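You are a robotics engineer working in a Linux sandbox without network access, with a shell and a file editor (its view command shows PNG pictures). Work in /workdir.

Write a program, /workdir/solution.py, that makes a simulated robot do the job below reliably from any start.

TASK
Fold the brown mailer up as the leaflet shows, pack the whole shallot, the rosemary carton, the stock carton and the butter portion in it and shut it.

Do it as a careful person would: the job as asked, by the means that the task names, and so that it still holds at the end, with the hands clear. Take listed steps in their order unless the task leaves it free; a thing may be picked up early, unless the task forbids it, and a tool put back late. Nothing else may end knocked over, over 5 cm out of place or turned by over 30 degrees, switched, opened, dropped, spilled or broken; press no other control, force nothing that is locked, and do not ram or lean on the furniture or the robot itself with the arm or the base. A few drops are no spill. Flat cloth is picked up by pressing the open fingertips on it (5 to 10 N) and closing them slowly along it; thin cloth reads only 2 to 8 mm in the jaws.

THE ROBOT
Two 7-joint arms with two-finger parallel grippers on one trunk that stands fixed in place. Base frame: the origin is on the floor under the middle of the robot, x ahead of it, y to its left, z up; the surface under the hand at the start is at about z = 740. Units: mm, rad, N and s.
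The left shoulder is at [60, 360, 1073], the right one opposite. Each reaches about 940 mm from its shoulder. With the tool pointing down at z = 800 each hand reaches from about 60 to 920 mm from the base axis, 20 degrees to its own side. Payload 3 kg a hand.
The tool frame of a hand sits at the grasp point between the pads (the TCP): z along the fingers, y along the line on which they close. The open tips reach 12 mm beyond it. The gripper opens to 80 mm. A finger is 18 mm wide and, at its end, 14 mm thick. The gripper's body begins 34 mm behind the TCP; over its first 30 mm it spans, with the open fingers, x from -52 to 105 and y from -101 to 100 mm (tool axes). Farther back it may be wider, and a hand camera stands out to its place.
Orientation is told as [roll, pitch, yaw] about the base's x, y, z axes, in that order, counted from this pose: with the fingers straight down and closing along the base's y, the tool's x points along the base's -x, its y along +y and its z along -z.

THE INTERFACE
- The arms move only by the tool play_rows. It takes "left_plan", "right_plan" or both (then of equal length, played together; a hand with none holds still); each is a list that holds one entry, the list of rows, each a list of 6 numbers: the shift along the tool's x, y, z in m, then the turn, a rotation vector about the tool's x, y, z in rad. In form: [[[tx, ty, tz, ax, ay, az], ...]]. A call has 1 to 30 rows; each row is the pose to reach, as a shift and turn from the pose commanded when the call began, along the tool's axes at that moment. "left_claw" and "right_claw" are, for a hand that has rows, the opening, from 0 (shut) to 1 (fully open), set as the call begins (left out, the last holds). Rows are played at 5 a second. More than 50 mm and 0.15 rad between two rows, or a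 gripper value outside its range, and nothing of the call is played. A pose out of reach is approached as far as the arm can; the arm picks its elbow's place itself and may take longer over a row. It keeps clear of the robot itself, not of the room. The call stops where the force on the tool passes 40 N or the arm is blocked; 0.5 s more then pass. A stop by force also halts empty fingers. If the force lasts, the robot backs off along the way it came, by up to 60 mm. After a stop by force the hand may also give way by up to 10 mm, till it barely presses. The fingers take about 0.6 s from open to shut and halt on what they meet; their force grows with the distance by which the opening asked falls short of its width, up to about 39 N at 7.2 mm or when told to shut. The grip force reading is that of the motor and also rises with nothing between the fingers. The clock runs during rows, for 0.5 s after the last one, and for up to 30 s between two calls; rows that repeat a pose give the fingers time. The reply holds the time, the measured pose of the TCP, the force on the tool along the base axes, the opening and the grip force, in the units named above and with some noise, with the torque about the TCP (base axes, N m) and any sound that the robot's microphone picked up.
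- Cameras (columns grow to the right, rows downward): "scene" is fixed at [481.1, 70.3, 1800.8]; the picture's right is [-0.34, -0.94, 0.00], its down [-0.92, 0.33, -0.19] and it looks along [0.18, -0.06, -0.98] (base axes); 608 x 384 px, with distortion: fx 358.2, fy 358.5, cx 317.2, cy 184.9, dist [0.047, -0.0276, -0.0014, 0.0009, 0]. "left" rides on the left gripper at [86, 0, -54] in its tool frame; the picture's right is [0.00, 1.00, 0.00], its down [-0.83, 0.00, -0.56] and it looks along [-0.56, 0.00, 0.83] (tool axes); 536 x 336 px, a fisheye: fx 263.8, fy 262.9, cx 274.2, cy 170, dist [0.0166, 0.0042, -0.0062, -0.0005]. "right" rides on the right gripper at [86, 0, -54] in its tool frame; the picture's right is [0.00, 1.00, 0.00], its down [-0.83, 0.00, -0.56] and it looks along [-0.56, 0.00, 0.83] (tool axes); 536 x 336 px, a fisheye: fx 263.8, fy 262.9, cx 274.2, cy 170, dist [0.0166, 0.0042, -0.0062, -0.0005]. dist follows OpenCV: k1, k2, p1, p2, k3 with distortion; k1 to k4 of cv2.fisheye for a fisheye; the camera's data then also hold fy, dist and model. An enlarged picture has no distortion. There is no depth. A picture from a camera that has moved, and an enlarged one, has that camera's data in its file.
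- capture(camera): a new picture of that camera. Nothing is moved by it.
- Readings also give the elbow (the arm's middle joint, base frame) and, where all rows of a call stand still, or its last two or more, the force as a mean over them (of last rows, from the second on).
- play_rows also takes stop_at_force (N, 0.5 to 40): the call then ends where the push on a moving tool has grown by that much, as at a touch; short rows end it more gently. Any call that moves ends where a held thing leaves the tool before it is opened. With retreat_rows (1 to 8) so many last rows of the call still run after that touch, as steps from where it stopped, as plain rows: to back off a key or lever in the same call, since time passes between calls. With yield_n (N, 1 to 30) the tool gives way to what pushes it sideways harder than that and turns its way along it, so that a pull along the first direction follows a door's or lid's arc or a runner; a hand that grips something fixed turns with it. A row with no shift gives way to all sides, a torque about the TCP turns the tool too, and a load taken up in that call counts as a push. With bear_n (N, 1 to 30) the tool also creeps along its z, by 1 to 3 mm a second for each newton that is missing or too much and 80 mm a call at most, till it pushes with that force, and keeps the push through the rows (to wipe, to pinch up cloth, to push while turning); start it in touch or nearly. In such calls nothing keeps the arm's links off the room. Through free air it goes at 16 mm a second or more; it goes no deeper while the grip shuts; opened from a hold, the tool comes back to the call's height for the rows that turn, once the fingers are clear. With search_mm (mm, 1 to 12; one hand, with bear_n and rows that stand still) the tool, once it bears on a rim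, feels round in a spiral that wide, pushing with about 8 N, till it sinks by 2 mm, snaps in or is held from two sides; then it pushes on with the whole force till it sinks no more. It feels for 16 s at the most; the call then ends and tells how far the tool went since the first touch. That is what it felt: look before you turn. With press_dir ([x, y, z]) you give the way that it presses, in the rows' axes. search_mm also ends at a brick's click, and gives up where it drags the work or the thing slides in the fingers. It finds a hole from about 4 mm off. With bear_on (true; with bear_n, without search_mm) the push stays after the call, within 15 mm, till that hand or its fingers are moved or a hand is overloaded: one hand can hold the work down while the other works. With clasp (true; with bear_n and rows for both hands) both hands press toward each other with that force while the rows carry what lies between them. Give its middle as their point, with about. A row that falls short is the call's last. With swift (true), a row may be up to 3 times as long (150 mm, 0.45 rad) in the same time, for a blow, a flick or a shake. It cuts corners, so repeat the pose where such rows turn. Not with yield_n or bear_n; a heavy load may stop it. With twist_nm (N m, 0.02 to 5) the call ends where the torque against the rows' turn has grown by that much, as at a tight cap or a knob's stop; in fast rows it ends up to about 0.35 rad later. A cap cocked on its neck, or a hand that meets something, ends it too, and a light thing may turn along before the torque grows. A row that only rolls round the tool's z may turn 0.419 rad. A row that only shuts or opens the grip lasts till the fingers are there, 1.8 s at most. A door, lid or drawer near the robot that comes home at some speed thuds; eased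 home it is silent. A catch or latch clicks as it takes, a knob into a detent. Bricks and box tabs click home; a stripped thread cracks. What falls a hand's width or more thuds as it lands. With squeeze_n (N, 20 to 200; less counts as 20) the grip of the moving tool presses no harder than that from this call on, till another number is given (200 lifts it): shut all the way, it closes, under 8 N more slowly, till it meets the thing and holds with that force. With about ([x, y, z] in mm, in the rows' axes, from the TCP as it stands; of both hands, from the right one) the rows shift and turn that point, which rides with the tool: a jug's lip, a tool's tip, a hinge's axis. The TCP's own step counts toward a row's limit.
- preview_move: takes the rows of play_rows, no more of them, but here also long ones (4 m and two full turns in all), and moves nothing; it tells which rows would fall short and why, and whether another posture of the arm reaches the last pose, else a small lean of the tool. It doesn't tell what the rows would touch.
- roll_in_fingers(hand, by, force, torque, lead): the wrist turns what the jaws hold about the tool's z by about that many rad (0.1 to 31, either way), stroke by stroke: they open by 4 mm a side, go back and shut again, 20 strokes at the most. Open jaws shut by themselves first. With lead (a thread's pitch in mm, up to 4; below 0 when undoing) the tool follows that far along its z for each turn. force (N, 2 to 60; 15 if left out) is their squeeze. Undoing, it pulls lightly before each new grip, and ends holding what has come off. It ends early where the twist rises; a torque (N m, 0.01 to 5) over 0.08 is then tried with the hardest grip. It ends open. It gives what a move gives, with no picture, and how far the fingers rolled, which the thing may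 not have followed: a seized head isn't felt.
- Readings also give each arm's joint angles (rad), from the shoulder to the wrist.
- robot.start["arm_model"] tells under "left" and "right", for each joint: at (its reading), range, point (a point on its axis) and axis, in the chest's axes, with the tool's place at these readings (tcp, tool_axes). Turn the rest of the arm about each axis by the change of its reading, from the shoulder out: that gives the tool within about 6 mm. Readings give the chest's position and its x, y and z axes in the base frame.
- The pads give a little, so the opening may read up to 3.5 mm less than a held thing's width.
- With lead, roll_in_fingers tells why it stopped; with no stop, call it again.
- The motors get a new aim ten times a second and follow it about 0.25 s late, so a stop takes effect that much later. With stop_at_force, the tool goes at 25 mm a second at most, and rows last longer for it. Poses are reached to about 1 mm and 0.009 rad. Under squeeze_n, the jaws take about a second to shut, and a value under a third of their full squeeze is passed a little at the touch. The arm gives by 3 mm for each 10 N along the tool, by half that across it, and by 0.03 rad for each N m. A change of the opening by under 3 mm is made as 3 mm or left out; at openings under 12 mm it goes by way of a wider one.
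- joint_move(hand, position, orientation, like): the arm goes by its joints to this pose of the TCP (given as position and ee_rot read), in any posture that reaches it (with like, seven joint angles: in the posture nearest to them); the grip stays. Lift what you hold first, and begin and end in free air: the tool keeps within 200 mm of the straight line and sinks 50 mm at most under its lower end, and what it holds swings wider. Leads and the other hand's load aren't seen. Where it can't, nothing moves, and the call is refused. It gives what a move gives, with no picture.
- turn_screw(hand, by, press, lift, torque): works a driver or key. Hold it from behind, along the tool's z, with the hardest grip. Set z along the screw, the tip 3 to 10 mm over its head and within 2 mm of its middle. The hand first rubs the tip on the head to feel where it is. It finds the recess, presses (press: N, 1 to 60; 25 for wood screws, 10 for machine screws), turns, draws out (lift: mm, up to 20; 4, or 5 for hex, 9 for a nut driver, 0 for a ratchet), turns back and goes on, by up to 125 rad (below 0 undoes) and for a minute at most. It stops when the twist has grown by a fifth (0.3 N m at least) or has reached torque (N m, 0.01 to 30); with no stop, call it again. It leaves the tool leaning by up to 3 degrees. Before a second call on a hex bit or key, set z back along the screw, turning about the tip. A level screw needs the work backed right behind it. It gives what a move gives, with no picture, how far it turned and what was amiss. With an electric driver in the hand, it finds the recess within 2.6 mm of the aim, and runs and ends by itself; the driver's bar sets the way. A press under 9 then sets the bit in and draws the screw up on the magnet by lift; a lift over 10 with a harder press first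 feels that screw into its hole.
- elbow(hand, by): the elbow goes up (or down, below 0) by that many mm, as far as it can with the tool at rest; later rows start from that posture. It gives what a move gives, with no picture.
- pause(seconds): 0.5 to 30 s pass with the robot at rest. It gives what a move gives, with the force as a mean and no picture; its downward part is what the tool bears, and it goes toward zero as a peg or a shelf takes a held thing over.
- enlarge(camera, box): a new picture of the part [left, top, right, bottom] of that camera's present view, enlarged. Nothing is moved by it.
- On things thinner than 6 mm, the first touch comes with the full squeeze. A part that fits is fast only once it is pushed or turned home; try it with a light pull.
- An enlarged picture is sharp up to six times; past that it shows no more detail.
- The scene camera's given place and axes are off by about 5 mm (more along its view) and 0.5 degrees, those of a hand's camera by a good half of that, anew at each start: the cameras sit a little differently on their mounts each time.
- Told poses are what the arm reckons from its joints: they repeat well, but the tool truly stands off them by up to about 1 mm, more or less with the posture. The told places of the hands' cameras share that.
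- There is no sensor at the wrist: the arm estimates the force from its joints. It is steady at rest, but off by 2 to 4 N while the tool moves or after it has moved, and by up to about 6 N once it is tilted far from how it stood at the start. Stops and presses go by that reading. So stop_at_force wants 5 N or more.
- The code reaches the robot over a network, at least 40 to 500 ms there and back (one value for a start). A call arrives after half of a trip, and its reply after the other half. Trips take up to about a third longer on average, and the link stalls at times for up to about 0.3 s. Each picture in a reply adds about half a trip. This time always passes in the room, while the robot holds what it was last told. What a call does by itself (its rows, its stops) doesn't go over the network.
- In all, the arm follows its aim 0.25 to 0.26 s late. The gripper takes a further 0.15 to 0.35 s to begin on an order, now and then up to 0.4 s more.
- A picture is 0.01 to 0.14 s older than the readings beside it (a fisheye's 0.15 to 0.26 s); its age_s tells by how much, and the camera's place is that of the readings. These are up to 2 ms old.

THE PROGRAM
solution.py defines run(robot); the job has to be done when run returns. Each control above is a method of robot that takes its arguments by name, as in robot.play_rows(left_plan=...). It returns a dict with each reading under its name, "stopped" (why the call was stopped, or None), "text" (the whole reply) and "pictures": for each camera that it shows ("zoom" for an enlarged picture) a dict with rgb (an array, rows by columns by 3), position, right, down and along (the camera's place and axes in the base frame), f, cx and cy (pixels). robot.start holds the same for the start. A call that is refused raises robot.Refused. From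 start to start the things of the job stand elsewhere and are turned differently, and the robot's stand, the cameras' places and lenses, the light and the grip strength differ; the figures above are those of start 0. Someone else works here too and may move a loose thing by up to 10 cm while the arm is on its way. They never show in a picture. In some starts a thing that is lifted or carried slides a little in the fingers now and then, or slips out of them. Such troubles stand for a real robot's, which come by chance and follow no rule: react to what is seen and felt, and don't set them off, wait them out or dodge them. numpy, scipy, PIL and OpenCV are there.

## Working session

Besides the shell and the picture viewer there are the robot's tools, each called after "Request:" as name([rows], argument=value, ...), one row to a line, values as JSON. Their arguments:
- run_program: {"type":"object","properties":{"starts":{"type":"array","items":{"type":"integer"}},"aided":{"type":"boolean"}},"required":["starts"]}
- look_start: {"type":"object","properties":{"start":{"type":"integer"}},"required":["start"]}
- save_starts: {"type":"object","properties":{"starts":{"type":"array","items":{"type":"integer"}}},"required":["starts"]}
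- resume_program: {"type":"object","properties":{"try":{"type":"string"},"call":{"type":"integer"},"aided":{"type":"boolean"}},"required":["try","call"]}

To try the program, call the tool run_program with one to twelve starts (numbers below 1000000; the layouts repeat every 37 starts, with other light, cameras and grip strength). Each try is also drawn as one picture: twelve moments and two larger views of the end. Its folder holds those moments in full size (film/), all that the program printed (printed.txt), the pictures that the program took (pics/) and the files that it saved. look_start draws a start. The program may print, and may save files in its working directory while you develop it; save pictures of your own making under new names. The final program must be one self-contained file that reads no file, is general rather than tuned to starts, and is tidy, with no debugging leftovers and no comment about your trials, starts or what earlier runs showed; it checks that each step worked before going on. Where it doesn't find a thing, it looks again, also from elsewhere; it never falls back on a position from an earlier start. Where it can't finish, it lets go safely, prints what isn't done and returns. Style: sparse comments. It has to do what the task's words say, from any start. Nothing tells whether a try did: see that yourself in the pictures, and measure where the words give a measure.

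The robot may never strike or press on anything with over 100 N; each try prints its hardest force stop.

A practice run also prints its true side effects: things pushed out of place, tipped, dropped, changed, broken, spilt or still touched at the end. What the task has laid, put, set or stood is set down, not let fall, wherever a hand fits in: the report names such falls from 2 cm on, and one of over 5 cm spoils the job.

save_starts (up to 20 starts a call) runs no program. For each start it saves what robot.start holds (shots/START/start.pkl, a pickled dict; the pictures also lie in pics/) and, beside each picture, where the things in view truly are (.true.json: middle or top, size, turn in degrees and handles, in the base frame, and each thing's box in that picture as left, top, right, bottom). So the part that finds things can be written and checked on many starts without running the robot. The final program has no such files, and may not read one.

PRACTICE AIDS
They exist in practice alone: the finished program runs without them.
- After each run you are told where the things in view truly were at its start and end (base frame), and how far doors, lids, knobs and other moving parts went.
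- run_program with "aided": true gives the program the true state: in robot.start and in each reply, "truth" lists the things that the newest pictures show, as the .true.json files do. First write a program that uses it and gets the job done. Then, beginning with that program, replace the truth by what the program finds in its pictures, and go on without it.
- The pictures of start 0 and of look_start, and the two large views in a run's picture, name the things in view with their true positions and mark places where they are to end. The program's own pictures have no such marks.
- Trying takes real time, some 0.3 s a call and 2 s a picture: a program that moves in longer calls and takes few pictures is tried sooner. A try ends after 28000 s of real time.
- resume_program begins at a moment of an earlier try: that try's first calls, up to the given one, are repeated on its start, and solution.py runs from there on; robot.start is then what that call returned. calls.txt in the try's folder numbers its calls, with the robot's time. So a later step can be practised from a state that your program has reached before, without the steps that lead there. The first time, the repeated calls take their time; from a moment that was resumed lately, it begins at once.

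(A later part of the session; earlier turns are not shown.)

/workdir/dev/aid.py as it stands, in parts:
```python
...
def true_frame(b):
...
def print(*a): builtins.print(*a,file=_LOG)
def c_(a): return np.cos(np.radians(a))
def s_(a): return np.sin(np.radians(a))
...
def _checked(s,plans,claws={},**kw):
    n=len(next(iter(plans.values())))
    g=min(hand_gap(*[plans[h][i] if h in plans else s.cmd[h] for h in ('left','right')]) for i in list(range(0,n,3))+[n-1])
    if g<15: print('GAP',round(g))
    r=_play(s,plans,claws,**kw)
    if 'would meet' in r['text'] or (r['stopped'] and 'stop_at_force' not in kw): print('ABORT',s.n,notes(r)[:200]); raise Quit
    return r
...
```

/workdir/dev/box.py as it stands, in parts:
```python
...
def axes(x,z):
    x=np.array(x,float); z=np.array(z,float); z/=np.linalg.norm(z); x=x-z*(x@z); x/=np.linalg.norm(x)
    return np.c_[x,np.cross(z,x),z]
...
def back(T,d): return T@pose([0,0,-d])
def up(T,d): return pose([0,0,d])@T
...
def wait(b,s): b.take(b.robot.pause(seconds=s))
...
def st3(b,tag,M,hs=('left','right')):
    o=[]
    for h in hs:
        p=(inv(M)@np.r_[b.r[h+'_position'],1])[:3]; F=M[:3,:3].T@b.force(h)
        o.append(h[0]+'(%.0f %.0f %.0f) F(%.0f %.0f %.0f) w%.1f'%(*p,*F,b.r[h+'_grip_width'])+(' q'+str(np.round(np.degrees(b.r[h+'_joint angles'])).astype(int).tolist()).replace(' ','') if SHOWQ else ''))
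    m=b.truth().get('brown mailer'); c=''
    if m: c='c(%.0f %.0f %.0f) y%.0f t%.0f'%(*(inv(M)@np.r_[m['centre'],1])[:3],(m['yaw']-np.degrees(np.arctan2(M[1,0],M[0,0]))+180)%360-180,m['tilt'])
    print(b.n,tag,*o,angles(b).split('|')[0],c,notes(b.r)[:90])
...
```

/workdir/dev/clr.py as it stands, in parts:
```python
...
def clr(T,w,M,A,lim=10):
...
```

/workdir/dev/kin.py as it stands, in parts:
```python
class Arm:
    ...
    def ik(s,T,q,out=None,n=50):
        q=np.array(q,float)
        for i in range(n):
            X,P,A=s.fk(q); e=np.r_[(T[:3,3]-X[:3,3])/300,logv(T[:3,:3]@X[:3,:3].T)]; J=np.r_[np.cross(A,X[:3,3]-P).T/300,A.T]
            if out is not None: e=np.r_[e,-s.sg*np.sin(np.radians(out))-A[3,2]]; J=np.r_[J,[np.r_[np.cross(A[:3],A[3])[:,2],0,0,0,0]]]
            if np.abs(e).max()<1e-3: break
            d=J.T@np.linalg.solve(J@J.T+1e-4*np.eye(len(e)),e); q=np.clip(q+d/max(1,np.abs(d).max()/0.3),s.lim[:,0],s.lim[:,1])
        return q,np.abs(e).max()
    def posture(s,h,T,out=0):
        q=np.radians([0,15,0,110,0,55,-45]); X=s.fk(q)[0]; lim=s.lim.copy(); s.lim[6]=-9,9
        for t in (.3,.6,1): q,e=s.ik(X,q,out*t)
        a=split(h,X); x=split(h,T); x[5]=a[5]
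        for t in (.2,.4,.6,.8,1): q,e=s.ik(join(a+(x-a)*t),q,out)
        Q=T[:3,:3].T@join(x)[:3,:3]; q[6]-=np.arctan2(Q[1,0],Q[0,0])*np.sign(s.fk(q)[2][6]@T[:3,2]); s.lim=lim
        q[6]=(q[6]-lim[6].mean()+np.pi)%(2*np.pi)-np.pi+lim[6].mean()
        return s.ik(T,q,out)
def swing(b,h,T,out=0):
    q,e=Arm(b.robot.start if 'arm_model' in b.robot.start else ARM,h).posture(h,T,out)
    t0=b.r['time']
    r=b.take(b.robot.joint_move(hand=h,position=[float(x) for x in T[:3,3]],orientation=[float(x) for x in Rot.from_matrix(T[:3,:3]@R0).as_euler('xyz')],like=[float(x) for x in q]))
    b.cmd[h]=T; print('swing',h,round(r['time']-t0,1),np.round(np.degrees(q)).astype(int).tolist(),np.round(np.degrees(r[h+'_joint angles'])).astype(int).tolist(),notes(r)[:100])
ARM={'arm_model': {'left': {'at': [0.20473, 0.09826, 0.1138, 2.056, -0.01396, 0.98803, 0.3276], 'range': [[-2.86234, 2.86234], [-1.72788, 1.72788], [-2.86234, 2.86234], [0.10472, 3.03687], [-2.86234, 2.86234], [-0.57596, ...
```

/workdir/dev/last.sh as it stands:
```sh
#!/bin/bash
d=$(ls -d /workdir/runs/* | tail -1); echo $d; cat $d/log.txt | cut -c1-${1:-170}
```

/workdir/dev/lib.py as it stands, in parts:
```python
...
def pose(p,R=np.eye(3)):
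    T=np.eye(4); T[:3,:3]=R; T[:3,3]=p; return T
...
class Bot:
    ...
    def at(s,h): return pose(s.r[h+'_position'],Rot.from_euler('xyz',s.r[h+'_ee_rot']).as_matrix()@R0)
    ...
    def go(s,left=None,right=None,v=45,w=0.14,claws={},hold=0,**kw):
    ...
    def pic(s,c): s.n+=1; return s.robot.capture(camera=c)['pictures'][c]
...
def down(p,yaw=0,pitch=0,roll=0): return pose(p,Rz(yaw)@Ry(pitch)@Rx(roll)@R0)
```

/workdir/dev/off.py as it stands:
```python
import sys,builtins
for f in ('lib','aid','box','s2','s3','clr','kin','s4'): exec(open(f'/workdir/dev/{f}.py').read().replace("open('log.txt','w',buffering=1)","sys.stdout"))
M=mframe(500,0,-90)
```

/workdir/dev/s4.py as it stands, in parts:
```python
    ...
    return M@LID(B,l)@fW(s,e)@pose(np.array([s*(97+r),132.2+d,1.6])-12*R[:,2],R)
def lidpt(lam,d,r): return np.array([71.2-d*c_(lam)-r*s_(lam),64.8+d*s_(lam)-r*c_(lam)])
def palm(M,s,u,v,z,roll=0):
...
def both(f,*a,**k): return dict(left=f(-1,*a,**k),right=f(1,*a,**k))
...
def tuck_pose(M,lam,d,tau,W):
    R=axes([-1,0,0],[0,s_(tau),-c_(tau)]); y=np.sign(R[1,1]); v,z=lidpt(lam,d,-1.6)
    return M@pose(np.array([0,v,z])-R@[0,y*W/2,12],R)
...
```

```bash
cd /workdir; cat runs/059_start5/log.txt | tail -50; ls runs/059_start5 runs/059_start5/film runs/059_start5/pics; cat runs/059_start5/calls.txt | tail -50 | cut -c1-120
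```

```text
2 clamp l(-100 -5 41) F(-0 -3 9) w21.6 F=90 LFe=90 RFe=90 LBe=90 LO=90 RO=90 LT=86 RT=87 LI=77 RI=92  c(-1 -0 1) y-0 t0 
3 roll2 l(-104 -5 42) F(-4 -2 10) w11.8 F=90 LFe=90 RFe=90 LBe=90 LO=90 RO=90 LT=69 RT=87 LI=106 RI=92  c(0 -0 1) y-0 t0 
4 roll11 l(-106 -5 41) F(3 1 6) w12.4 F=90 LFe=90 RFe=90 LBe=90 LO=90 RO=90 LT=69 RT=87 LI=109 RI=92  c(0 -0 1) y-0 t0 
5 roll0 l(-105 -5 40) F(1 -1 6) w9.2 F=90 LFe=90 RFe=90 LBe=90 LO=90 RO=90 LT=71 RT=87 LI=109 RI=92  c(0 -0 1) y-0 t0 
8 W6.5 l(-106 -5 36) F(1 1 3) w9.4 F=90 LFe=90 RFe=90 LBe=90 RBe=90 LO=90 RO=90 LT=78 RT=87 LI=102 RI=92  c(0 -0 1) y-0 t0 
9 z12 l(-105 -5 32) F(-5 -2 24) w9.4 F=90 LFe=90 RFe=90 LBe=90 RBe=90 LO=90 RO=90 LT=82 RT=87 LI=98 RI=92  c(0 -0 1) y-0 t0 heard: click, click
11 set l(-105 -5 31) F(-6 -2 27) w9.4 F=90 LFe=90 RFe=90 LBe=90 RBe=90 LO=90 RO=90 LT=89 RT=87 LI=91 RI=92  c(0 1 1) y-0 t0 
14 done l(-330 -58 201) F(1 0 1) w28.5 F=90 B=89 LFe=90 RFe=90 RBe=90 RO=90 LT=88 RT=87 LI=91 RI=92 RW=45  c(0 1 2) y-0 t0 
swing left 5.0 [-63, 18, 58, 127, 67, 75, 49] [-61, 17, 56, 127, 68, 76, 48] 
swing right 3.9 [-61, 18, 57, 126, 66, 76, 49] [-60, 17, 55, 126, 67, 77, 48] 
CALL 19
21 fpinch l(-90 77 233) F(0 2 -0) w2.5 F=90 B=89 LFe=90 LBe=90 LO=90 LT=88 LI=91 RW=45  c(-0 0 2) y-0 t1 
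22 t50 l(-90 51 222) F(-1 3 7) w2.5 F=90 B=89 lid=5 tuck=48 LFe=90 LBe=90 LO=90 LT=88 LI=91 RW=45  c(1 0 7) y-0 t5 
23 t100 l(-90 41 193) F(-1 2 6) w2.5 F=90 B=89 lid=5 tuck=98 LFe=90 LBe=90 LO=90 LT=88 LI=91 RW=45  c(1 1 7) y-0 t4 
25 t55 l(-90 48 219) F(2 2 2) w2.5 F=90 B=89 tuck=55 LFe=90 LBe=90 LO=90 LT=88 LI=91 RW=45  c(1 1 3) y-0 t1 
27 foff l(-197 30 234) F(3 3 -1) w23.6 B=89 tuck=55 LFe=90 LBe=90 LO=90 LT=88 RT=87 LI=91 RW=45  c(1 1 1) y-0 t0 
CALL 27
30 wpinch l(-143 74 150) F(-1 2 -2) w2.9 r(130 41 151) F(0 2 3) w2.9 LBe=90 RBe=90 LO=90 RO=90 LT=88 RT=87 LI=91 RI=92 LW=1 RW=45  c(-0 2 2) y-0 t0 
31 w50 l(-126 39 151) F(1 2 -1) w2.9 r(127 39 151) F(-1 2 3) w2.9 lid=-1 LBe=90 RBe=90 LO=90 RO=90 LT=88 RT=87 LI=91 RI=92 LW=50 RW=49  c(-0 2 3) y-0 t1 
34 wopen l(-139 54 150) F(1 2 -2) w79.6 r(129 41 151) F(-1 2 2) w79.6 lid=-1 LBe=90 RBe=90 LO=90 RO=90 LT=88 RT=87 LI=91 RI=92 LW=25 RW=46  c(-0 1 1) y-0 t0 
35 palm0 l(-124 67 160) F(1 2 -4) w79.6 r(114 52 160) F(-0 2 1) w79.6 lid=-1 tuck=55 LBe=90 RBe=90 LO=90 RO=90 LT=88 RT=87 RI=92 LW=25 RW=46  c(-0 1 1) y-0 t0 
CALL 36
37 palm0.4 l(-97 49 159) F(0 3 -3) w79.6 r(88 42 159) F(1 3 0) w79.6 tuck=55 LBe=90 RBe=90 RO=90 LT=88 RT=87 RI=92 LW=31 RW=79  c(15 1 2) y3 t0 
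38 palm0.7 l(-82 40 159) F(-2 4 -2) w79.6 r(77 38 158) F(4 4 1) w79.6 tuck=55 LBe=90 RBe=90 LO=90 LT=88 RT=87 LI=91 LW=54 RW=91  c(14 3 2) y1 t0 
39 palm1 l(-64 37 159) F(-4 2 -2) w79.6 r(65 36 158) F(4 3 0) w79.6 lid=1 tuck=55 LBe=90 RBe=90 LT=88 RT=87 LI=91 RI=92 LW=91 RW=89  c(-0 4 2) y-1 t0 
40 lam75 l(-64 7 158) F(-1 4 -2) w80.0 r(65 7 159) F(2 4 0) w79.6 lid=5 tuck=55 RBe=90 RO=90 LT=88 RT=87 LI=91 RI=92 LW=91 RW=90  c(-0 -7 5) y-0 t3 
41 lam60 l(-64 -14 142) F(-2 4 0) w80.0 r(65 -14 142) F(1 4 3) w80.0 lid=11 tuck=55 LO=90 RO=90 LT=88 RT=87 LI=91 RI=92 LW=90 RW=90  c(1 -26 1) y-0 t0 
42 lam45 l(-64 -37 135) F(-1 4 -2) w80.0 r(65 -37 136) F(1 4 2) w80.0 lid=9 tuck=55 LO=90 RO=90 LT=88 RT=87 LI=91 RI=92 LW=90 RW=90  c(0 -53 1) y-0 t0 
43 lam35 l(-64 -51 127) F(-2 3 -1) w80.0 r(65 -51 127) F(2 4 3) w80.0 lid=8 tuck=55 LO=90 RO=90 LT=88 RT=87 LI=91 RI=92 LW=90 RW=90  c(0 -69 1) y-0 t0 
46 unclasp l(-81 -51 127) F(2 3 -2) w79.6 r(82 -51 127) F(-0 3 0) w79.8 lid=3 LBe=90 RBe=90 RO=90 LT=88 RT=87 LI=91 RI=92 LW=70 RW=73  c(1 -76 1) y-0 t0 
47 woff l(-226 -36 195) F(1 3 -2) w79.6 r(226 -37 195) F(-1 4 -0) w79.6 LBe=90 RBe=90 LO=90 RO=90 LT=88 RT=87 LI=91 RI=92 LW=52 RW=56  c(2 -75 1) y-0 t0 
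CALL 47
swing left 4.1 [-44, 41, 99, 128, -44, 67, -11] [-44, 39, 99, 129, -43, 66, -12] 
CALL 49
51 l32 l(0 -65 125) F(1 0 1) w79.6 F=90 lid=6 tuck=101 LFe=90 RFe=90 LT=88 RT=87 LI=91 RI=92 RW=56  c(0 2 1) y1 t0 
53 t70 20 63 l(-0 -58 123) F(1 -0 2) w62.7 F=90 lid=4 tuck=104 LFe=90 RFe=90 LT=88 RT=87 LI=91 RI=92 RW=56  c(0 2 1) y1 t0 
54 t82 26 53 l(-0 -54 122) F(2 0 1) w52.6 F=90 lid=3 tuck=97 LFe=90 RFe=90 LT=88 RT=87 LI=91 RI=92 RW=56  c(0 3 1) y1 t0 
55 t92 30 45 l(-0 -50 122) F(2 -1 -0) w44.7 F=90 lid=2 tuck=93 LFe=90 RFe=90 LT=88 RT=87 LI=91 RI=92 RW=56  c(0 3 1) y1 t0 
56 t101 32 38 l(0 -48 122) F(1 -1 1) w37.6 F=90 lid=1 tuck=90 LFe=90 RFe=90 LT=88 RT=87 LI=91 RI=92 RW=56  c(0 3 1) y1 t0 
57 t108 34 34 l(0 -46 123) F(1 -1 1) w33.8 F=90 lid=1 tuck=85 LFe=90 RFe=90 LT=88 RT=87 LI=91 RI=92 RW=56  c(0 3 1) y1 t0 
58 l26 l(-0 -50 114) F(1 -0 0) w33.8 F=90 lid=1 tuck=75 LFe=90 RFe=90 LO=90 LT=88 RT=87 LI=91 RI=92  c(0 3 1) y1 t0 
59 l23 l(0 -52 107) F(0 2 1) w33.8 F=90 lid=1 tuck=75 LFe=90 RFe=90 LO=90 LT=88 RT=87 LI=91 RI=92  c(0 3 1) y1 t0 
60 l20 l(-0 -54 101) F(2 1 1) w33.8 F=90 lid=1 tuck=75 LFe=90 RFe=90 LO=90 LT=88 RT=87 LI=91 RI=92  c(0 3 1) y1 t0 
62 rel l(0 -62 106) F(1 1 -1) w49.6 F=90 lid=1 tuck=75 LFe=90 RFe=90 LO=90 LT=88 RT=87 LI=91 RI=92  c(0 3 1) y1 t0 
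63 l5 l(0 -66 88) F(1 -1 0) w49.6 F=90 lid=-1 LFe=90 RFe=90 LO=90 RO=90 LT=88 RT=87 LI=91 RI=92  c(0 4 2) y1 t1 
64 l0 l(-0 -66 74) F(1 -0 1) w49.6 F=90 B=91 LFe=90 RFe=90 LO=90 RO=90 LT=88 RT=87 LI=91 RI=92  c(0 3 1) y1 t0 
65 held l(-0 -66 74) F(1 -0 1) w49.6 F=90 B=91 LFe=90 RFe=90 LO=90 RO=90 LT=88 RT=87 LI=91 RI=92  c(0 3 1) y1 t0 
66 off l(-1 -66 198) F(0 0 -0) w49.6 F=90 lid=-1 tuck=64 LFe=90 RFe=90 LT=88 RT=87 LI=91 LW=52 RW=56  c(0 3 1) y1 t0 
67 end l(-1 -66 198) F(0 -0 0) w49.6 F=90 lid=-1 tuck=64 LFe=90 RFe=90 LT=88 RT=87 LI=91 LW=52 RW=56  c(0 3 1) y1 t0 
runs/059_start5:
calls.txt
film
film.png
log.txt
pics
printed.txt
solution.py
trace.jsonl

runs/059_start5/film:
00_490s.png
01_516s.png
02_543s.png
03_575s.png
04_606s.png
05_640s.png
06_640s.png
07_675s.png
08_677s.png
09_714s.png
10_740s.png
11_740s.png

runs/059_start5/pics:
288_left.json
288_left.png
297_scene.json
297_scene.png
305_left.json
305_left.png
315_left.json
315_left.png
322_scene.json
322_scene.png
215 614.4 s joint_move
216 616.9 s play_rows
217 619.4 s play_rows
218 622.3 s play_rows
219 625.2 s play_rows
220 631.0 s pause
221 633.7 s play_rows
222 635.4 s play_rows
223 637.0 s play_rows
224 639.6 s play_rows
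225 641.1 s play_rows
226 643.3 s play_rows
227 647.5 s play_rows
228 650.3 s pause
229 652.3 s play_rows
230 654.7 s play_rows
231 657.0 s play_rows
232 657.4 s capture
233 661.3 s play_rows
234 663.6 s play_rows
235 665.8 s play_rows
236 669.5 s play_rows
237 672.2 s play_rows
238 674.6 s play_rows
239 676.9 s play_rows
240 677.3 s capture
241 682.3 s pause
242 684.1 s play_rows
243 687.8 s play_rows
244 689.5 s play_rows
245 693.6 s joint_move
246 695.2 s play_rows
247 698.9 s play_rows
248 699.3 s capture
249 701.4 s play_rows
250 703.2 s play_rows
251 704.8 s play_rows
252 706.5 s play_rows
253 708.2 s play_rows
254 710.2 s play_rows
255 712.2 s play_rows
256 714.0 s play_rows
257 714.4 s capture
258 716.8 s play_rows
259 719.3 s play_rows
260 721.7 s play_rows
261 730.5 s pause
262 733.2 s play_rows
263 739.2 s pause
264 739.5 s capture
```

View /workdir/runs/059_start5/film/06_640s.png

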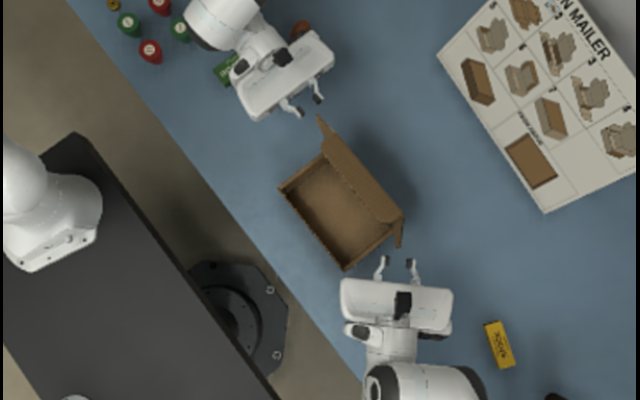

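View /workdir/runs/059_start5/film.png

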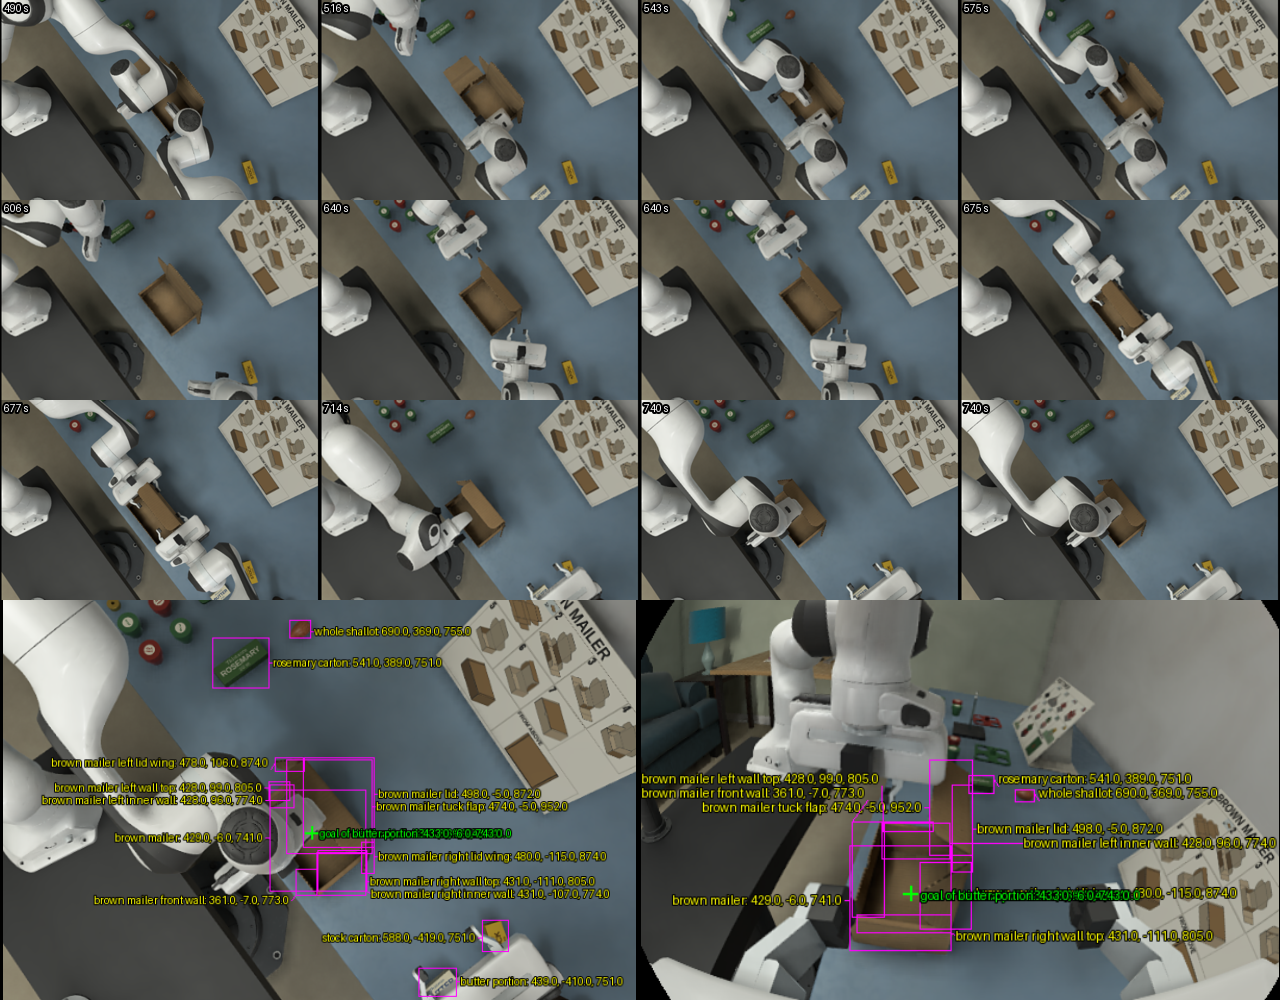

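```bash
cd /workdir
cat > dev/s5.py <<'E'
def wing_cage(M,s,ut,w,d=85,lam=88.5):
    v,z=lidpt(lam,d,w/2-2.6)
    return M@pose([s*(ut+12),v,z],axes([0,0,1],[-s,0,0]))
def overbend(b,M,W=16):
    b.go(**both(lambda s:back(b.cmd['left' if s<0 else 'right'],90)),v=20)
    b.go(**both(lambda s:wing_cage(M,s,142,22)),claws=dict(left=22/80,right=22/80),hold=2); st3(b,'wc0',M)
    for ut in (115,97,80,66):
        b.go(**both(lambda s:wing_cage(M,s,ut,22)),v=5,hold=1); st3(b,f'wc{ut}',M)
    b.go(**both(lambda s:wing_cage(M,s,66,W)),claws=dict(left=W/80,right=W/80),hold=4); st3(b,'wclose',M)
    wait(b,8); st3(b,'held',M)
    b.go(**both(lambda s:wing_cage(M,s,68,34)),v=3,claws=dict(left=34/80,right=34/80),hold=2); st3(b,'wopen',M)
    b.go(**both(lambda s:wing_cage(M,s,110,34)),v=8); b.go(**both(lambda s:wing_cage(M,s,200,34))); st3(b,'woff',M)
def cage(M,lam,t,W,rel=-40,rho=32,push=0):
    tau=rel+88-lam; R=axes([-1,0,0],[0,s_(tau),-c_(tau)]); y=np.sign(R[1,1])
    v,z=lidpt(lam,134.4+(rho-push)*c_(t)+1.6*s_(t),(rho-push)*s_(t)-1.6*c_(t))
    return M@pose(np.array([0,v,z])-R@[0,-y*W/2,12],R)
def shut(b,M,h='left'):
    T=lambda *a,**k: cage(M,*a,**k)
    b.go(**{h:[back(T(88.5,55,44),30),back(T(88.5,55,44),6)]},claws={h:44/80},v=20,hold=1); st3(b,'c0',M,[h]); b.pic(h)
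    for t0,t1 in ((55,70),(70,88),(88,105)):
        b.go(**{h:[T(88.5,t,44,push=2) for t in np.linspace(t0,t1,5)]},v=3,hold=1); st3(b,f't{t1}',M,[h])
    b.go(**{h:T(88.5,106,44,-43,push=2)},hold=1); st3(b,'caged',M,[h]); print('CALL',b.n)
    for l0,l1 in ((88,75),(75,60),(60,45),(45,33),(33,26),(26,19)):
        b.go(**{h:[T(l,106,44,-43,push=2) for l in np.linspace(l0,l1,7)[1:]]},v=5,hold=1); st3(b,f'l{l1}',M,[h])
        if l1 in (33,19): b.pic(h); b.pic('right')
    print('CALL',b.n)
    P=lambda *a: tuck_pose(M,*a)
    b.go(**{h:P(18,104,15,60)},v=3,w=.06,claws={h:60/80},hold=1); st3(b,'rel',M,[h])
    b.go(**{h:[P(12,104,5,60),P(5,104,0,60)]},v=3,hold=1); st3(b,'l5',M,[h])
    b.go(**{h:P(-2,104,0,60)},v=2,hold=1); st3(b,'l0',M,[h]); wait(b,8); st3(b,'held',M,[h])
    b.go(**{h:up(P(0,104,0,60),120)},v=15); st3(b,'off',M,[h]); wait(b,5); st3(b,'end',M,[h]); b.pic('scene'); b.pic('right')
E
sed -i "s/'kin','s4')/'kin','s4','s5')/" dev/off.py
cat > /tmp/t.py <<'E'
exec(open('/workdir/dev/off.py').read())
A=Arm(ARM,'left')
S=dict(F=90,B=88.5,LFe=90,RFe=90,LBe=90,RBe=90,LO=90,RO=90,LT=90,RT=90,LI=90,RI=90,LW=93,RW=93)
for out in (0,20,40,60):
    print(out)
    q,e=A.posture('left',cage(M,88.5,55,44),out)
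    for lam,t in ((88.5,55),(88.5,105),(60,105),(40,105),(19,105)):
        T=cage(M,lam,t,44,-43); q,e=A.ik(T,q,out); print('  ',lam,t,np.round(np.degrees(q)).astype(int),round(e,3), clr(T,44,M,dict(S,lid=88.5-lam,tuck=t),5) if out==0 else '')
for ut,e,w in ((130,45,22),(97,90,22),(66,148,22),(66,158,16)):
    print(ut,clr(wing_cage(M,-1,ut,w),w,M,dict(S,LW=e,tuck=55),8))
E
python3 /tmp/t.py
```

```text
0
   88.5 55 [ 28  47   0  66  20 106 -63] 0.001 {'tip-lid': -2, 'tip-tuck': -1}
   88.5 105 [ 29  47   0  69  20 103 -64] 0.0 {'tip-lid': 0, 'tip-tuck': 0}
   60 105 [ 37  22   0 112  10  58 -60] 0.0 {'tip-lid': 0, 'tip-tuck': 0}
   40 105 [ 41  16   0 130  -7  30 -43] 0.001 {'tip-lid': 0, 'tip-tuck': -1}
   19 105 [ 40  20   0 134 -71  17  17] 0.0 {'tip-lid': -1, 'tip-tuck': -1}
20
   88.5 55 [ 12  50  27  67   4 104 -54] 0.0 
   88.5 105 [ 12  50  26  70   4 100 -55] 0.0 
   60 105 [ -4  30  44 112 -13  59 -44] 0.0 
   40 105 [-10  26  51 128 -40  37 -20] 0.001 
   19 105 [ -4  28  46 133 -86  34  22] 0.0 
40
   88.5 55 [ -1  58  50  66 -11 104 -45] 0.0 
   88.5 105 [ -1  58  49  70 -12 101 -45] 0.0 
   60 105 [-21  45  65 110 -34  65 -30] 0.0 
   40 105 [-26  43  69 126 -61  51  -8] 0.0 
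   19 105 [-23  45  66 133 -97  51  22] 0.0 
60
   88.5 55 [ -8  69  68  66 -27 108 -36] 0.001 
   88.5 105 [ -9  70  68  69 -28 105 -36] 0.0 
   60 105 [-27  62  78 108 -51  76 -20] 0.0 
   40 105 [-32  62  80 124 -76  66  -3] 0.0 
   19 105 [ -30   63   76  134 -106   68   19] 0.0 
130 {'tip-LW': -1}
97 {'tip-lid': -1, 'tip-LW': -2}
66 {'tip-lid': -1, 'tip-LW': 2, 'fing-lid': 1, 'fing-LW': 6}
66 {'tip-lid': -1, 'tip-LW': 2, 'fing-lid': 1, 'fing-LW': 4}
```

```bash
cd /workdir; sed -i 's/def lidpt(lam,d,r): return np.array(\[71.2/def lidpt(lam,d,r): return np.array([70.3/' dev/s4.py
sed -i 's/88\.5/91/g; s/tau=rel+88-lam/tau=rel+91-lam/; s/((88,75)/((91,75)/' dev/s5.py
cat > dev/m.py <<'E'
def main(b):
    M=true_frame(b); st3(b,'start',M)
    overbend(b,M); print('CALL',b.n)
    M=true_frame(b); b.go(left=up(b.cmd['left'],150),right=up(back(b.cmd['right'],100),30))
    swing(b,'left',back(cage(M,91,55,44),80),40); print('CALL',b.n); shut(b,M)
E
dev/mk.sh dev/aid.py dev/box.py dev/clr.py dev/kin.py dev/s2.py dev/s3.py dev/s4.py dev/s5.py dev/m.py
```

```text
(no output)
```

Request:
resume_program(try="059_start5", call=235, aided=true)

```text
start 5: the program ran to its end; ended at 726 s after 26 calls; force stops 1, the hardest at 45 N; side effects: kit box lid is still touched; kit box flap is still touched; picture: runs/060_start5/film.png
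truly, at the start (base frame, mm): brown mailer middle [613.0, 9.0, 742.0], turned -172.0 degrees; whole shallot middle [640.0, 304.0, 755.0], turned -166.0 degrees; brown mailer inside top [614.0, 5.0, 743.0], turned -172.0 degrees; rosemary carton middle [480.0, 249.0, 751.0], turned -50.0 degrees; stock carton middle [588.0, -419.0, 751.0], turned 68.0 degrees; butter portion middle [448.0, -336.0, 751.0], turned 58.0 degrees; brown mailer right lid wing middle [523.0, -208.0, 742.0], turned to 0.0 degrees (shut 90.0, open 0.0); brown mailer front wall middle [599.0, 108.0, 742.0], turned to -0.0 degrees (shut 90.0, open 0.0); brown mailer lid middle [642.0, -189.0, 742.0], turned to -0.0 degrees (shut 90.0, open 0.0); brown mailer tuck flap middle [655.0, -283.0, 742.0], turned to 0.0 degrees (shut 90.0, open 0.0); brown mailer left front ear middle [734.0, 126.0, 742.0], turned to -0.0 degrees (shut 90.0, open 0.0); brown mailer right back ear middle [493.0, -109.0, 742.0], turned to -0.0 degrees (shut 90.0, open 0.0); brown mailer right front ear middle [465.0, 88.0, 742.0], turned to -0.0 degrees (shut 90.0, open 0.0); brown mailer back wall middle [628.0, -91.0, 742.0], turned to 0.0 degrees (shut 90.0, open 0.0); brown mailer left outer wall middle [752.0, 29.0, 742.0], turned to 0.0 degrees (shut 90.0, open 0.0); brown mailer right outer wall middle [475.0, -11.0, 742.0], turned to 0.0 degrees (shut 90.0, open 0.0)
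truly, at the end (base frame, mm): brown mailer middle [501.0, 44.0, 742.0], turned -87.0 degrees; whole shallot middle [690.0, 369.0, 755.0], turned 180.0 degrees; brown mailer inside top [505.0, 45.0, 743.0], turned -87.0 degrees; rosemary carton middle [541.0, 389.0, 751.0], turned 0.0 degrees; stock carton middle [588.0, -419.0, 751.0], turned 68.0 degrees; butter portion middle [439.0, -410.0, 751.0], turned 0.0 degrees; brown mailer tuck flap middle [486.0, 44.0, 899.0], turned to 115.8 degrees (shut 90.0, open 0.0); brown mailer lid middle [535.0, 46.0, 863.0], turned to 28.1 degrees (shut 90.0, open 0.0); brown mailer left lid wing middle [509.0, 139.0, 854.0], turned to 97.4 degrees (shut 90.0, open 0.0); brown mailer right lid wing middle [526.0, -70.0, 858.0], turned to 39.3 degrees (shut 90.0, open 0.0); brown mailer front wall middle [432.0, 41.0, 773.0], turned to 90.1 degrees (shut 90.0, open 0.0); brown mailer right wall top middle [505.0, -61.0, 804.0], turned to 95.5 degrees (shut 90.0, open 0.0); brown mailer left wall top middle [495.0, 149.0, 805.0], turned to 88.3 degrees (shut 90.0, open 0.0); brown mailer right inner wall middle [505.0, -58.0, 773.0], turned to 84.8 degrees (shut 90.0, open 0.0); brown mailer left inner wall middle [496.0, 146.0, 774.0], turned to 91.0 degrees (shut 90.0, open 0.0); brown mailer right outer wall middle [506.0, -64.0, 773.0], turned to 89.5 degrees (shut 90.0, open 0.0)
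truly, parts that move: brown mailer right lid wing turns from 90 (shut) to 0 (open) degrees: 0 at the start, 0 to 96.6 on the way, 39.3 at the end; brown mailer front wall turns from 90 (shut) to 0 (open) degrees: -0 at the start, -0 to 90.2 on the way, 90.1 at the end; brown mailer lid turns from 90 (shut) to 0 (open) degrees: -0 at the start, -0.9 to 28.1 on the way, 28.1 at the end; brown mailer tuck flap turns from 90 (shut) to 0 (open) degrees: 0 at the start, -0.1 to 115.8 on the way, 115.8 at the end; brown mailer left front ear turns from 90 (shut) to 0 (open) degrees: -0 at the start, -0 to 90 on the way, 89.6 at the end; brown mailer right back ear turns from 90 (shut) to 0 (open) degrees: -0 at the start, -0 to 89.6 on the way, 89.6 at the end; brown mailer right front ear turns from 90 (shut) to 0 (open) degrees: -0 at the start, -0 to -0 on the way, -0 at the end; brown mailer back wall turns from 90 (shut) to 0 (open) degrees: 0 at the start, 0 to 91.3 on the way, 91.2 at the end
```

```bash
cd /workdir; dev/last.sh 200
```

```text
/workdir/runs/060_start5
0 start l(-65 31 159) F(-4 2 -2) w79.6 r(64 34 158) F(4 3 0) w79.6 lid=1 tuck=55 RBe=90 RO=90 LT=88 RT=87 LI=91 RI=92 LW=91 RW=89  c(0 0 2) y0 t0 
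2 wc0 l(-153 63 150) F(2 3 -2) w21.8 r(154 63 150) F(-0 3 -0) w22.1 lid=1 RBe=90 LO=90 RO=90 LT=88 RT=87 LI=91 RI=92 LW=46 RW=56  c(3 -4 1) y1 t0 
3 wc115 l(-126 63 150) F(-2 3 -1) w21.8 r(127 63 150) F(1 3 0) w22.1 RBe=90 LO=90 RO=90 LT=88 RT=87 LI=91 RI=92 LW=56 RW=69  c(5 -2 2) y1 t0 
4 wc97 l(-110 64 150) F(-4 3 -1) w21.9 r(110 63 150) F(4 3 1) w22.1 tuck=55 RBe=90 RO=90 LT=88 RT=87 LI=91 RI=92 LW=91 RW=95  c(2 3 1) y1 t0 
5 wc80 l(-91 63 150) F(-2 3 -2) w22.3 r(92 63 150) F(2 3 0) w22.1 tuck=55 RBe=90 RO=90 LT=88 RT=87 LI=91 RI=92 LW=151 RW=94  c(-17 4 2) y0 t0 
6 wc66 l(-85 65 149) F(-16 1 -1) w22.1 r(86 66 150) F(16 2 1) w22.1 B=90 lid=1 tuck=55 RBe=90 RO=90 LT=88 RT=87 RI=92 LW=158 RW=96  c(-21 6 2) y1 t1 
7 wclose l(-86 69 149) F(-16 3 0) w17.2 r(85 68 150) F(17 2 4) w16.6 B=90 tuck=55 RBe=90 RO=90 LT=88 RT=87 RI=92 LW=163 RW=96  c(-23 7 2) y0 t0 
8 held l(-86 69 149) F(-16 3 0) w17.2 r(85 68 150) F(17 2 4) w16.6 B=90 tuck=55 RBe=90 RO=90 LT=88 RT=87 RI=92 LW=163 RW=96  c(-23 7 2) y0 t0 
9 wopen l(-85 58 149) F(-12 4 -4) w34.4 r(86 59 150) F(13 4 1) w33.4 B=90 tuck=55 RBe=90 RO=90 LT=88 RT=87 RI=92 LW=152 RW=97  c(-19 2 2) y3 t0 
11 woff l(-211 57 150) F(1 3 -3) w34.0 r(211 58 151) F(-1 2 -0) w33.6 tuck=55 LFe=90 LO=90 RO=90 LT=88 RT=87 LI=91 LW=98 RW=56  c(-49 8 1) y3 t0 
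CALL 11
swing left 3.7 [6, 64, 46, 37, -15, 121, -49] [7, 63, 43, 36, -13, 121, -50] 
CALL 13
14 c0 l(-1 76 219) F(0 1 -1) w43.9 B=90 tuck=55 RBe=90 LT=88 RT=87 LI=91 RI=92 LW=98 RW=56  c(0 0 1) y-0 t0 
16 t70 l(-0 70 206) F(1 0 -0) w44.1 F=90 B=90 lid=2 tuck=60 LO=90 RO=90 LT=88 RT=87 LI=91 LW=98 RW=56  c(0 0 1) y-0 t0 
17 t88 l(1 67 199) F(-0 -1 4) w44.9 F=90 B=90 lid=2 tuck=78 LO=90 RO=90 LT=88 RT=87 LI=91 LW=98 RW=56  c(0 0 2) y-0 t0 
18 t105 l(0 67 190) F(-0 -2 4) w45.1 F=90 B=90 lid=2 tuck=98 LO=90 RO=90 LT=88 RT=87 LI=91 LW=98 RW=56  c(0 0 2) y-0 t0 
19 caged l(0 67 189) F(0 -2 5) w45.3 F=90 B=90 lid=2 tuck=99 LO=90 RO=90 LT=88 RT=87 LI=91 LW=98 RW=56  c(0 0 2) y-0 t0 
CALL 19
20 l75 l(0 33 184) F(1 1 5) w44.7 F=90 B=91 lid=16 tuck=101 LO=90 RO=90 LT=88 RT=87 LI=91 LW=98 RW=56  c(0 0 1) y-0 t0 
21 l60 l(0 6 170) F(1 1 6) w45.0 F=90 B=91 lid=25 tuck=105 LO=90 RO=90 LT=88 RT=95 LI=91 LW=97 RW=55  c(0 -1 1) y-0 t0 
22 l45 l(1 -14 158) F(1 9 23) w48.1 F=90 B=91 lid=28 tuck=116 LO=90 RO=90 LT=88 RT=96 LI=91 LW=97 RW=48  c(1 -13 2) y1 t0 
ABORT 23 stops so far: 1, the hardest at 45 N / stopped in row 5 (left hand): the force on the tool passed its limit at 45 N (the readings are from after the stop); the commanded pose is now the measu
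```

```bash
cd /workdir; python3 - <<'E'
s=open('dev/s5.py').read()
i=s.index('def cage(')
s='''def wing_cage(M,s,ut,w,gap=8,d=85,lam=91):
    v,z=lidpt(lam,d,w/2-1.6-gap)
    return M@pose([s*(ut+12),v,z],axes([0,0,1],[-s,0,0]))
def overbend(b,M,W=20):
    C=lambda w: dict(left=w/80,right=w/80)
    b.go(**both(lambda s:back(b.cmd['left' if s<0 else 'right'],90)),v=20)
    b.go(**both(lambda s:wing_cage(M,s,140,32,11)),claws=C(32),hold=2); st3(b,'wc0',M)
    for ut in (100,80,56):
        b.go(**both(lambda s:wing_cage(M,s,ut,32,11)),v=6,hold=1); st3(b,f'wc{ut}',M)
    b.go(**both(lambda s:wing_cage(M,s,56,W,1)),claws=C(W),hold=4); st3(b,'wclose',M)
    wait(b,6); st3(b,'held',M)
    b.go(**both(lambda s:wing_cage(M,s,60,30,3)),v=3,claws=C(30),hold=2); st3(b,'wopen',M)
    b.go(**both(lambda s:wing_cage(M,s,110,30,3)),v=10); b.go(**both(lambda s:wing_cage(M,s,200,30,3))); st3(b,'woff',M)
'''+s[i:]
s=s.replace('106,44,-43,push=2','110,42,-42,push=2').replace("((55,70),(70,88),(88,105))","((55,80),(80,110))").replace("((91,75),(75,60),(60,45),(45,33),(33,26),(26,19))","((91,72),(72,58),(58,42),(42,30),(30,24),(24,19))").replace("if l1 in (33,19)","if l1 in (30,19)")
open('dev/s5.py','w').write(s)
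E
dev/mk.sh dev/aid.py dev/box.py dev/clr.py dev/kin.py dev/s2.py dev/s3.py dev/s4.py dev/s5.py dev/m.py
```

```text
(no output)
```

Request:
resume_program(try="059_start5", call=235, aided=true)

```text
start 5: the program ran to its end; ended at 679 s after 9 calls; force stops 0; side effects: kit box lid is still touched; kit box right dust is still touched; kit box left dust is still touched; picture: runs/061_start5/film.png
truly, at the start (base frame, mm): brown mailer middle [613.0, 9.0, 742.0], turned -172.0 degrees; whole shallot middle [640.0, 304.0, 755.0], turned -166.0 degrees; brown mailer inside top [614.0, 5.0, 743.0], turned -172.0 degrees; rosemary carton middle [480.0, 249.0, 751.0], turned -50.0 degrees; stock carton middle [588.0, -419.0, 751.0], turned 68.0 degrees; butter portion middle [448.0, -336.0, 751.0], turned 58.0 degrees; brown mailer right lid wing middle [523.0, -208.0, 742.0], turned to 0.0 degrees (shut 90.0, open 0.0); brown mailer front wall middle [599.0, 108.0, 742.0], turned to -0.0 degrees (shut 90.0, open 0.0); brown mailer lid middle [642.0, -189.0, 742.0], turned to -0.0 degrees (shut 90.0, open 0.0); brown mailer tuck flap middle [655.0, -283.0, 742.0], turned to 0.0 degrees (shut 90.0, open 0.0); brown mailer left front ear middle [734.0, 126.0, 742.0], turned to -0.0 degrees (shut 90.0, open 0.0); brown mailer right back ear middle [493.0, -109.0, 742.0], turned to -0.0 degrees (shut 90.0, open 0.0); brown mailer right front ear middle [465.0, 88.0, 742.0], turned to -0.0 degrees (shut 90.0, open 0.0); brown mailer back wall middle [628.0, -91.0, 742.0], turned to 0.0 degrees (shut 90.0, open 0.0); brown mailer left outer wall middle [752.0, 29.0, 742.0], turned to 0.0 degrees (shut 90.0, open 0.0); brown mailer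 right outer wall middle [475.0, -11.0, 742.0], turned to 0.0 degrees (shut 90.0, open 0.0)
truly, at the end (base frame, mm): brown mailer middle [508.0, -7.0, 742.0], turned -91.0 degrees; whole shallot middle [690.0, 369.0, 755.0], turned 180.0 degrees; brown mailer inside top [512.0, -7.0, 743.0], turned -91.0 degrees; rosemary carton middle [541.0, 389.0, 751.0], turned 0.0 degrees; stock carton middle [588.0, -419.0, 751.0], turned 68.0 degrees; butter portion middle [439.0, -410.0, 751.0], turned 0.0 degrees; brown mailer left lid wing middle [569.0, 67.0, 874.0], turned to 155.6 degrees (shut 90.0, open 0.0); brown mailer right lid wing middle [568.0, -83.0, 874.0], turned to 161.6 degrees (shut 90.0, open 0.0); brown mailer lid middle [577.0, -9.0, 872.0], turned to 0.0 degrees (shut 90.0, open 0.0); brown mailer tuck flap middle [554.0, -8.0, 956.0], turned to 55.1 degrees (shut 90.0, open 0.0); brown mailer left wall top middle [510.0, 98.0, 805.0], turned to 88.3 degrees (shut 90.0, open 0.0); brown mailer right wall top middle [505.0, -112.0, 805.0], turned to 87.1 degrees (shut 90.0, open 0.0); brown mailer left inner wall middle [510.0, 94.0, 774.0], turned to 91.0 degrees (shut 90.0, open 0.0); brown mailer right inner wall middle [506.0, -109.0, 774.0], turned to 92.3 degrees (shut 90.0, open 0.0); brown mailer front wall middle [439.0, -6.0, 773.0], turned to 90.1 degrees (shut 90.0, open 0.0); leaflet middle [964.0, -85.0, 873.0], turned -97.0 degrees
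truly, parts that move: brown mailer right lid wing turns from 90 (shut) to 0 (open) degrees: 0 at the start, 0 to 161.8 on the way, 161.6 at the end; brown mailer front wall turns from 90 (shut) to 0 (open) degrees: -0 at the start, -0 to 90.1 on the way, 90.1 at the end; brown mailer lid turns from 90 (shut) to 0 (open) degrees: -0 at the start, -0.1 to 0.7 on the way, 0 at the end; brown mailer tuck flap turns from 90 (shut) to 0 (open) degrees: 0 at the start, 0 to 55.1 on the way, 55.1 at the end; brown mailer left front ear turns from 90 (shut) to 0 (open) degrees: -0 at the start, -0 to -0 on the way, -0 at the end; brown mailer right back ear turns from 90 (shut) to 0 (open) degrees: -0 at the start, -0 to 89.6 on the way, 89.6 at the end; brown mailer right front ear turns from 90 (shut) to 0 (open) degrees: -0 at the start, -0 to -0 on the way, -0 at the end; brown mailer back wall turns from 90 (shut) to 0 (open) degrees: 0 at the start, 0 to 89.7 on the way, 89.7 at the end
```

```bash
cd /workdir; dev/last.sh 200
```

```text
/workdir/runs/061_start5
0 start l(-65 31 159) F(-4 2 -2) w79.6 r(64 34 158) F(4 3 0) w79.6 B=90 lid=1 tuck=55 LBe=90 RBe=90 LT=88 RT=87 LI=91 RI=92 LW=91 RW=89  c(0 0 2) y0 t0 
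2 wc0 l(-151 68 150) F(2 3 -2) w31.8 r(152 68 150) F(-0 3 0) w31.6 B=90 lid=1 tuck=55 LBe=90 RBe=90 LT=88 RT=87 LI=91 RI=92 LW=46 RW=56  c(3 -4 1) y1 t0 
3 wc100 l(-112 69 150) F(-3 2 -2) w31.9 r(113 69 150) F(2 3 1) w31.6 B=90 tuck=55 LBe=90 RBe=90 LT=88 RT=87 LI=91 RI=92 LW=83 RW=92  c(3 1 2) y1 t0 
4 wc80 l(-92 68 150) F(-2 3 -3) w31.8 r(92 69 150) F(3 2 1) w31.9 B=90 tuck=55 LBe=90 RBe=90 LT=88 RT=87 LI=91 RI=92 LW=86 RW=144  c(24 7 2) y4 t0 
5 wc56 l(-67 68 150) F(-2 1 -1) w31.9 r(67 68 150) F(1 3 0) w33.1 B=90 tuck=55 LBe=90 RBe=90 LT=88 RT=87 LI=91 RI=92 LW=147 RW=146  c(7 11 2) y2 t0 
ABORT 6 stopped in row 5 (right hand): the held thing left the tool; the commanded pose is now the measured one
```

```bash
cd /workdir; python3 - <<'E'
s=open('dev/aid.py').read()
s=s.replace("""    if 'would meet' in r['text']""","""    if r['stopped'] and 'held thing left' in r['text']:
        import re; k=int(re.search(r'stopped in row (\\d+)',r['text']).group(1)); print('LEFT TOOL',k,n,repr(r['stopped']))
        s.cmd={h:s.at(h) if h in plans else s.cmd[h] for h in s.cmd}
        return _checked(s,{h:P[min(k,n-1):] for h,P in plans.items()},{},**kw)
    if 'would meet' in r['text']""")
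open('dev/aid.py','w').write(s)
E
dev/mk.sh dev/aid.py dev/box.py dev/clr.py dev/kin.py dev/s2.py dev/s3.py dev/s4.py dev/s5.py dev/m.py
```

```text
(no output)
```

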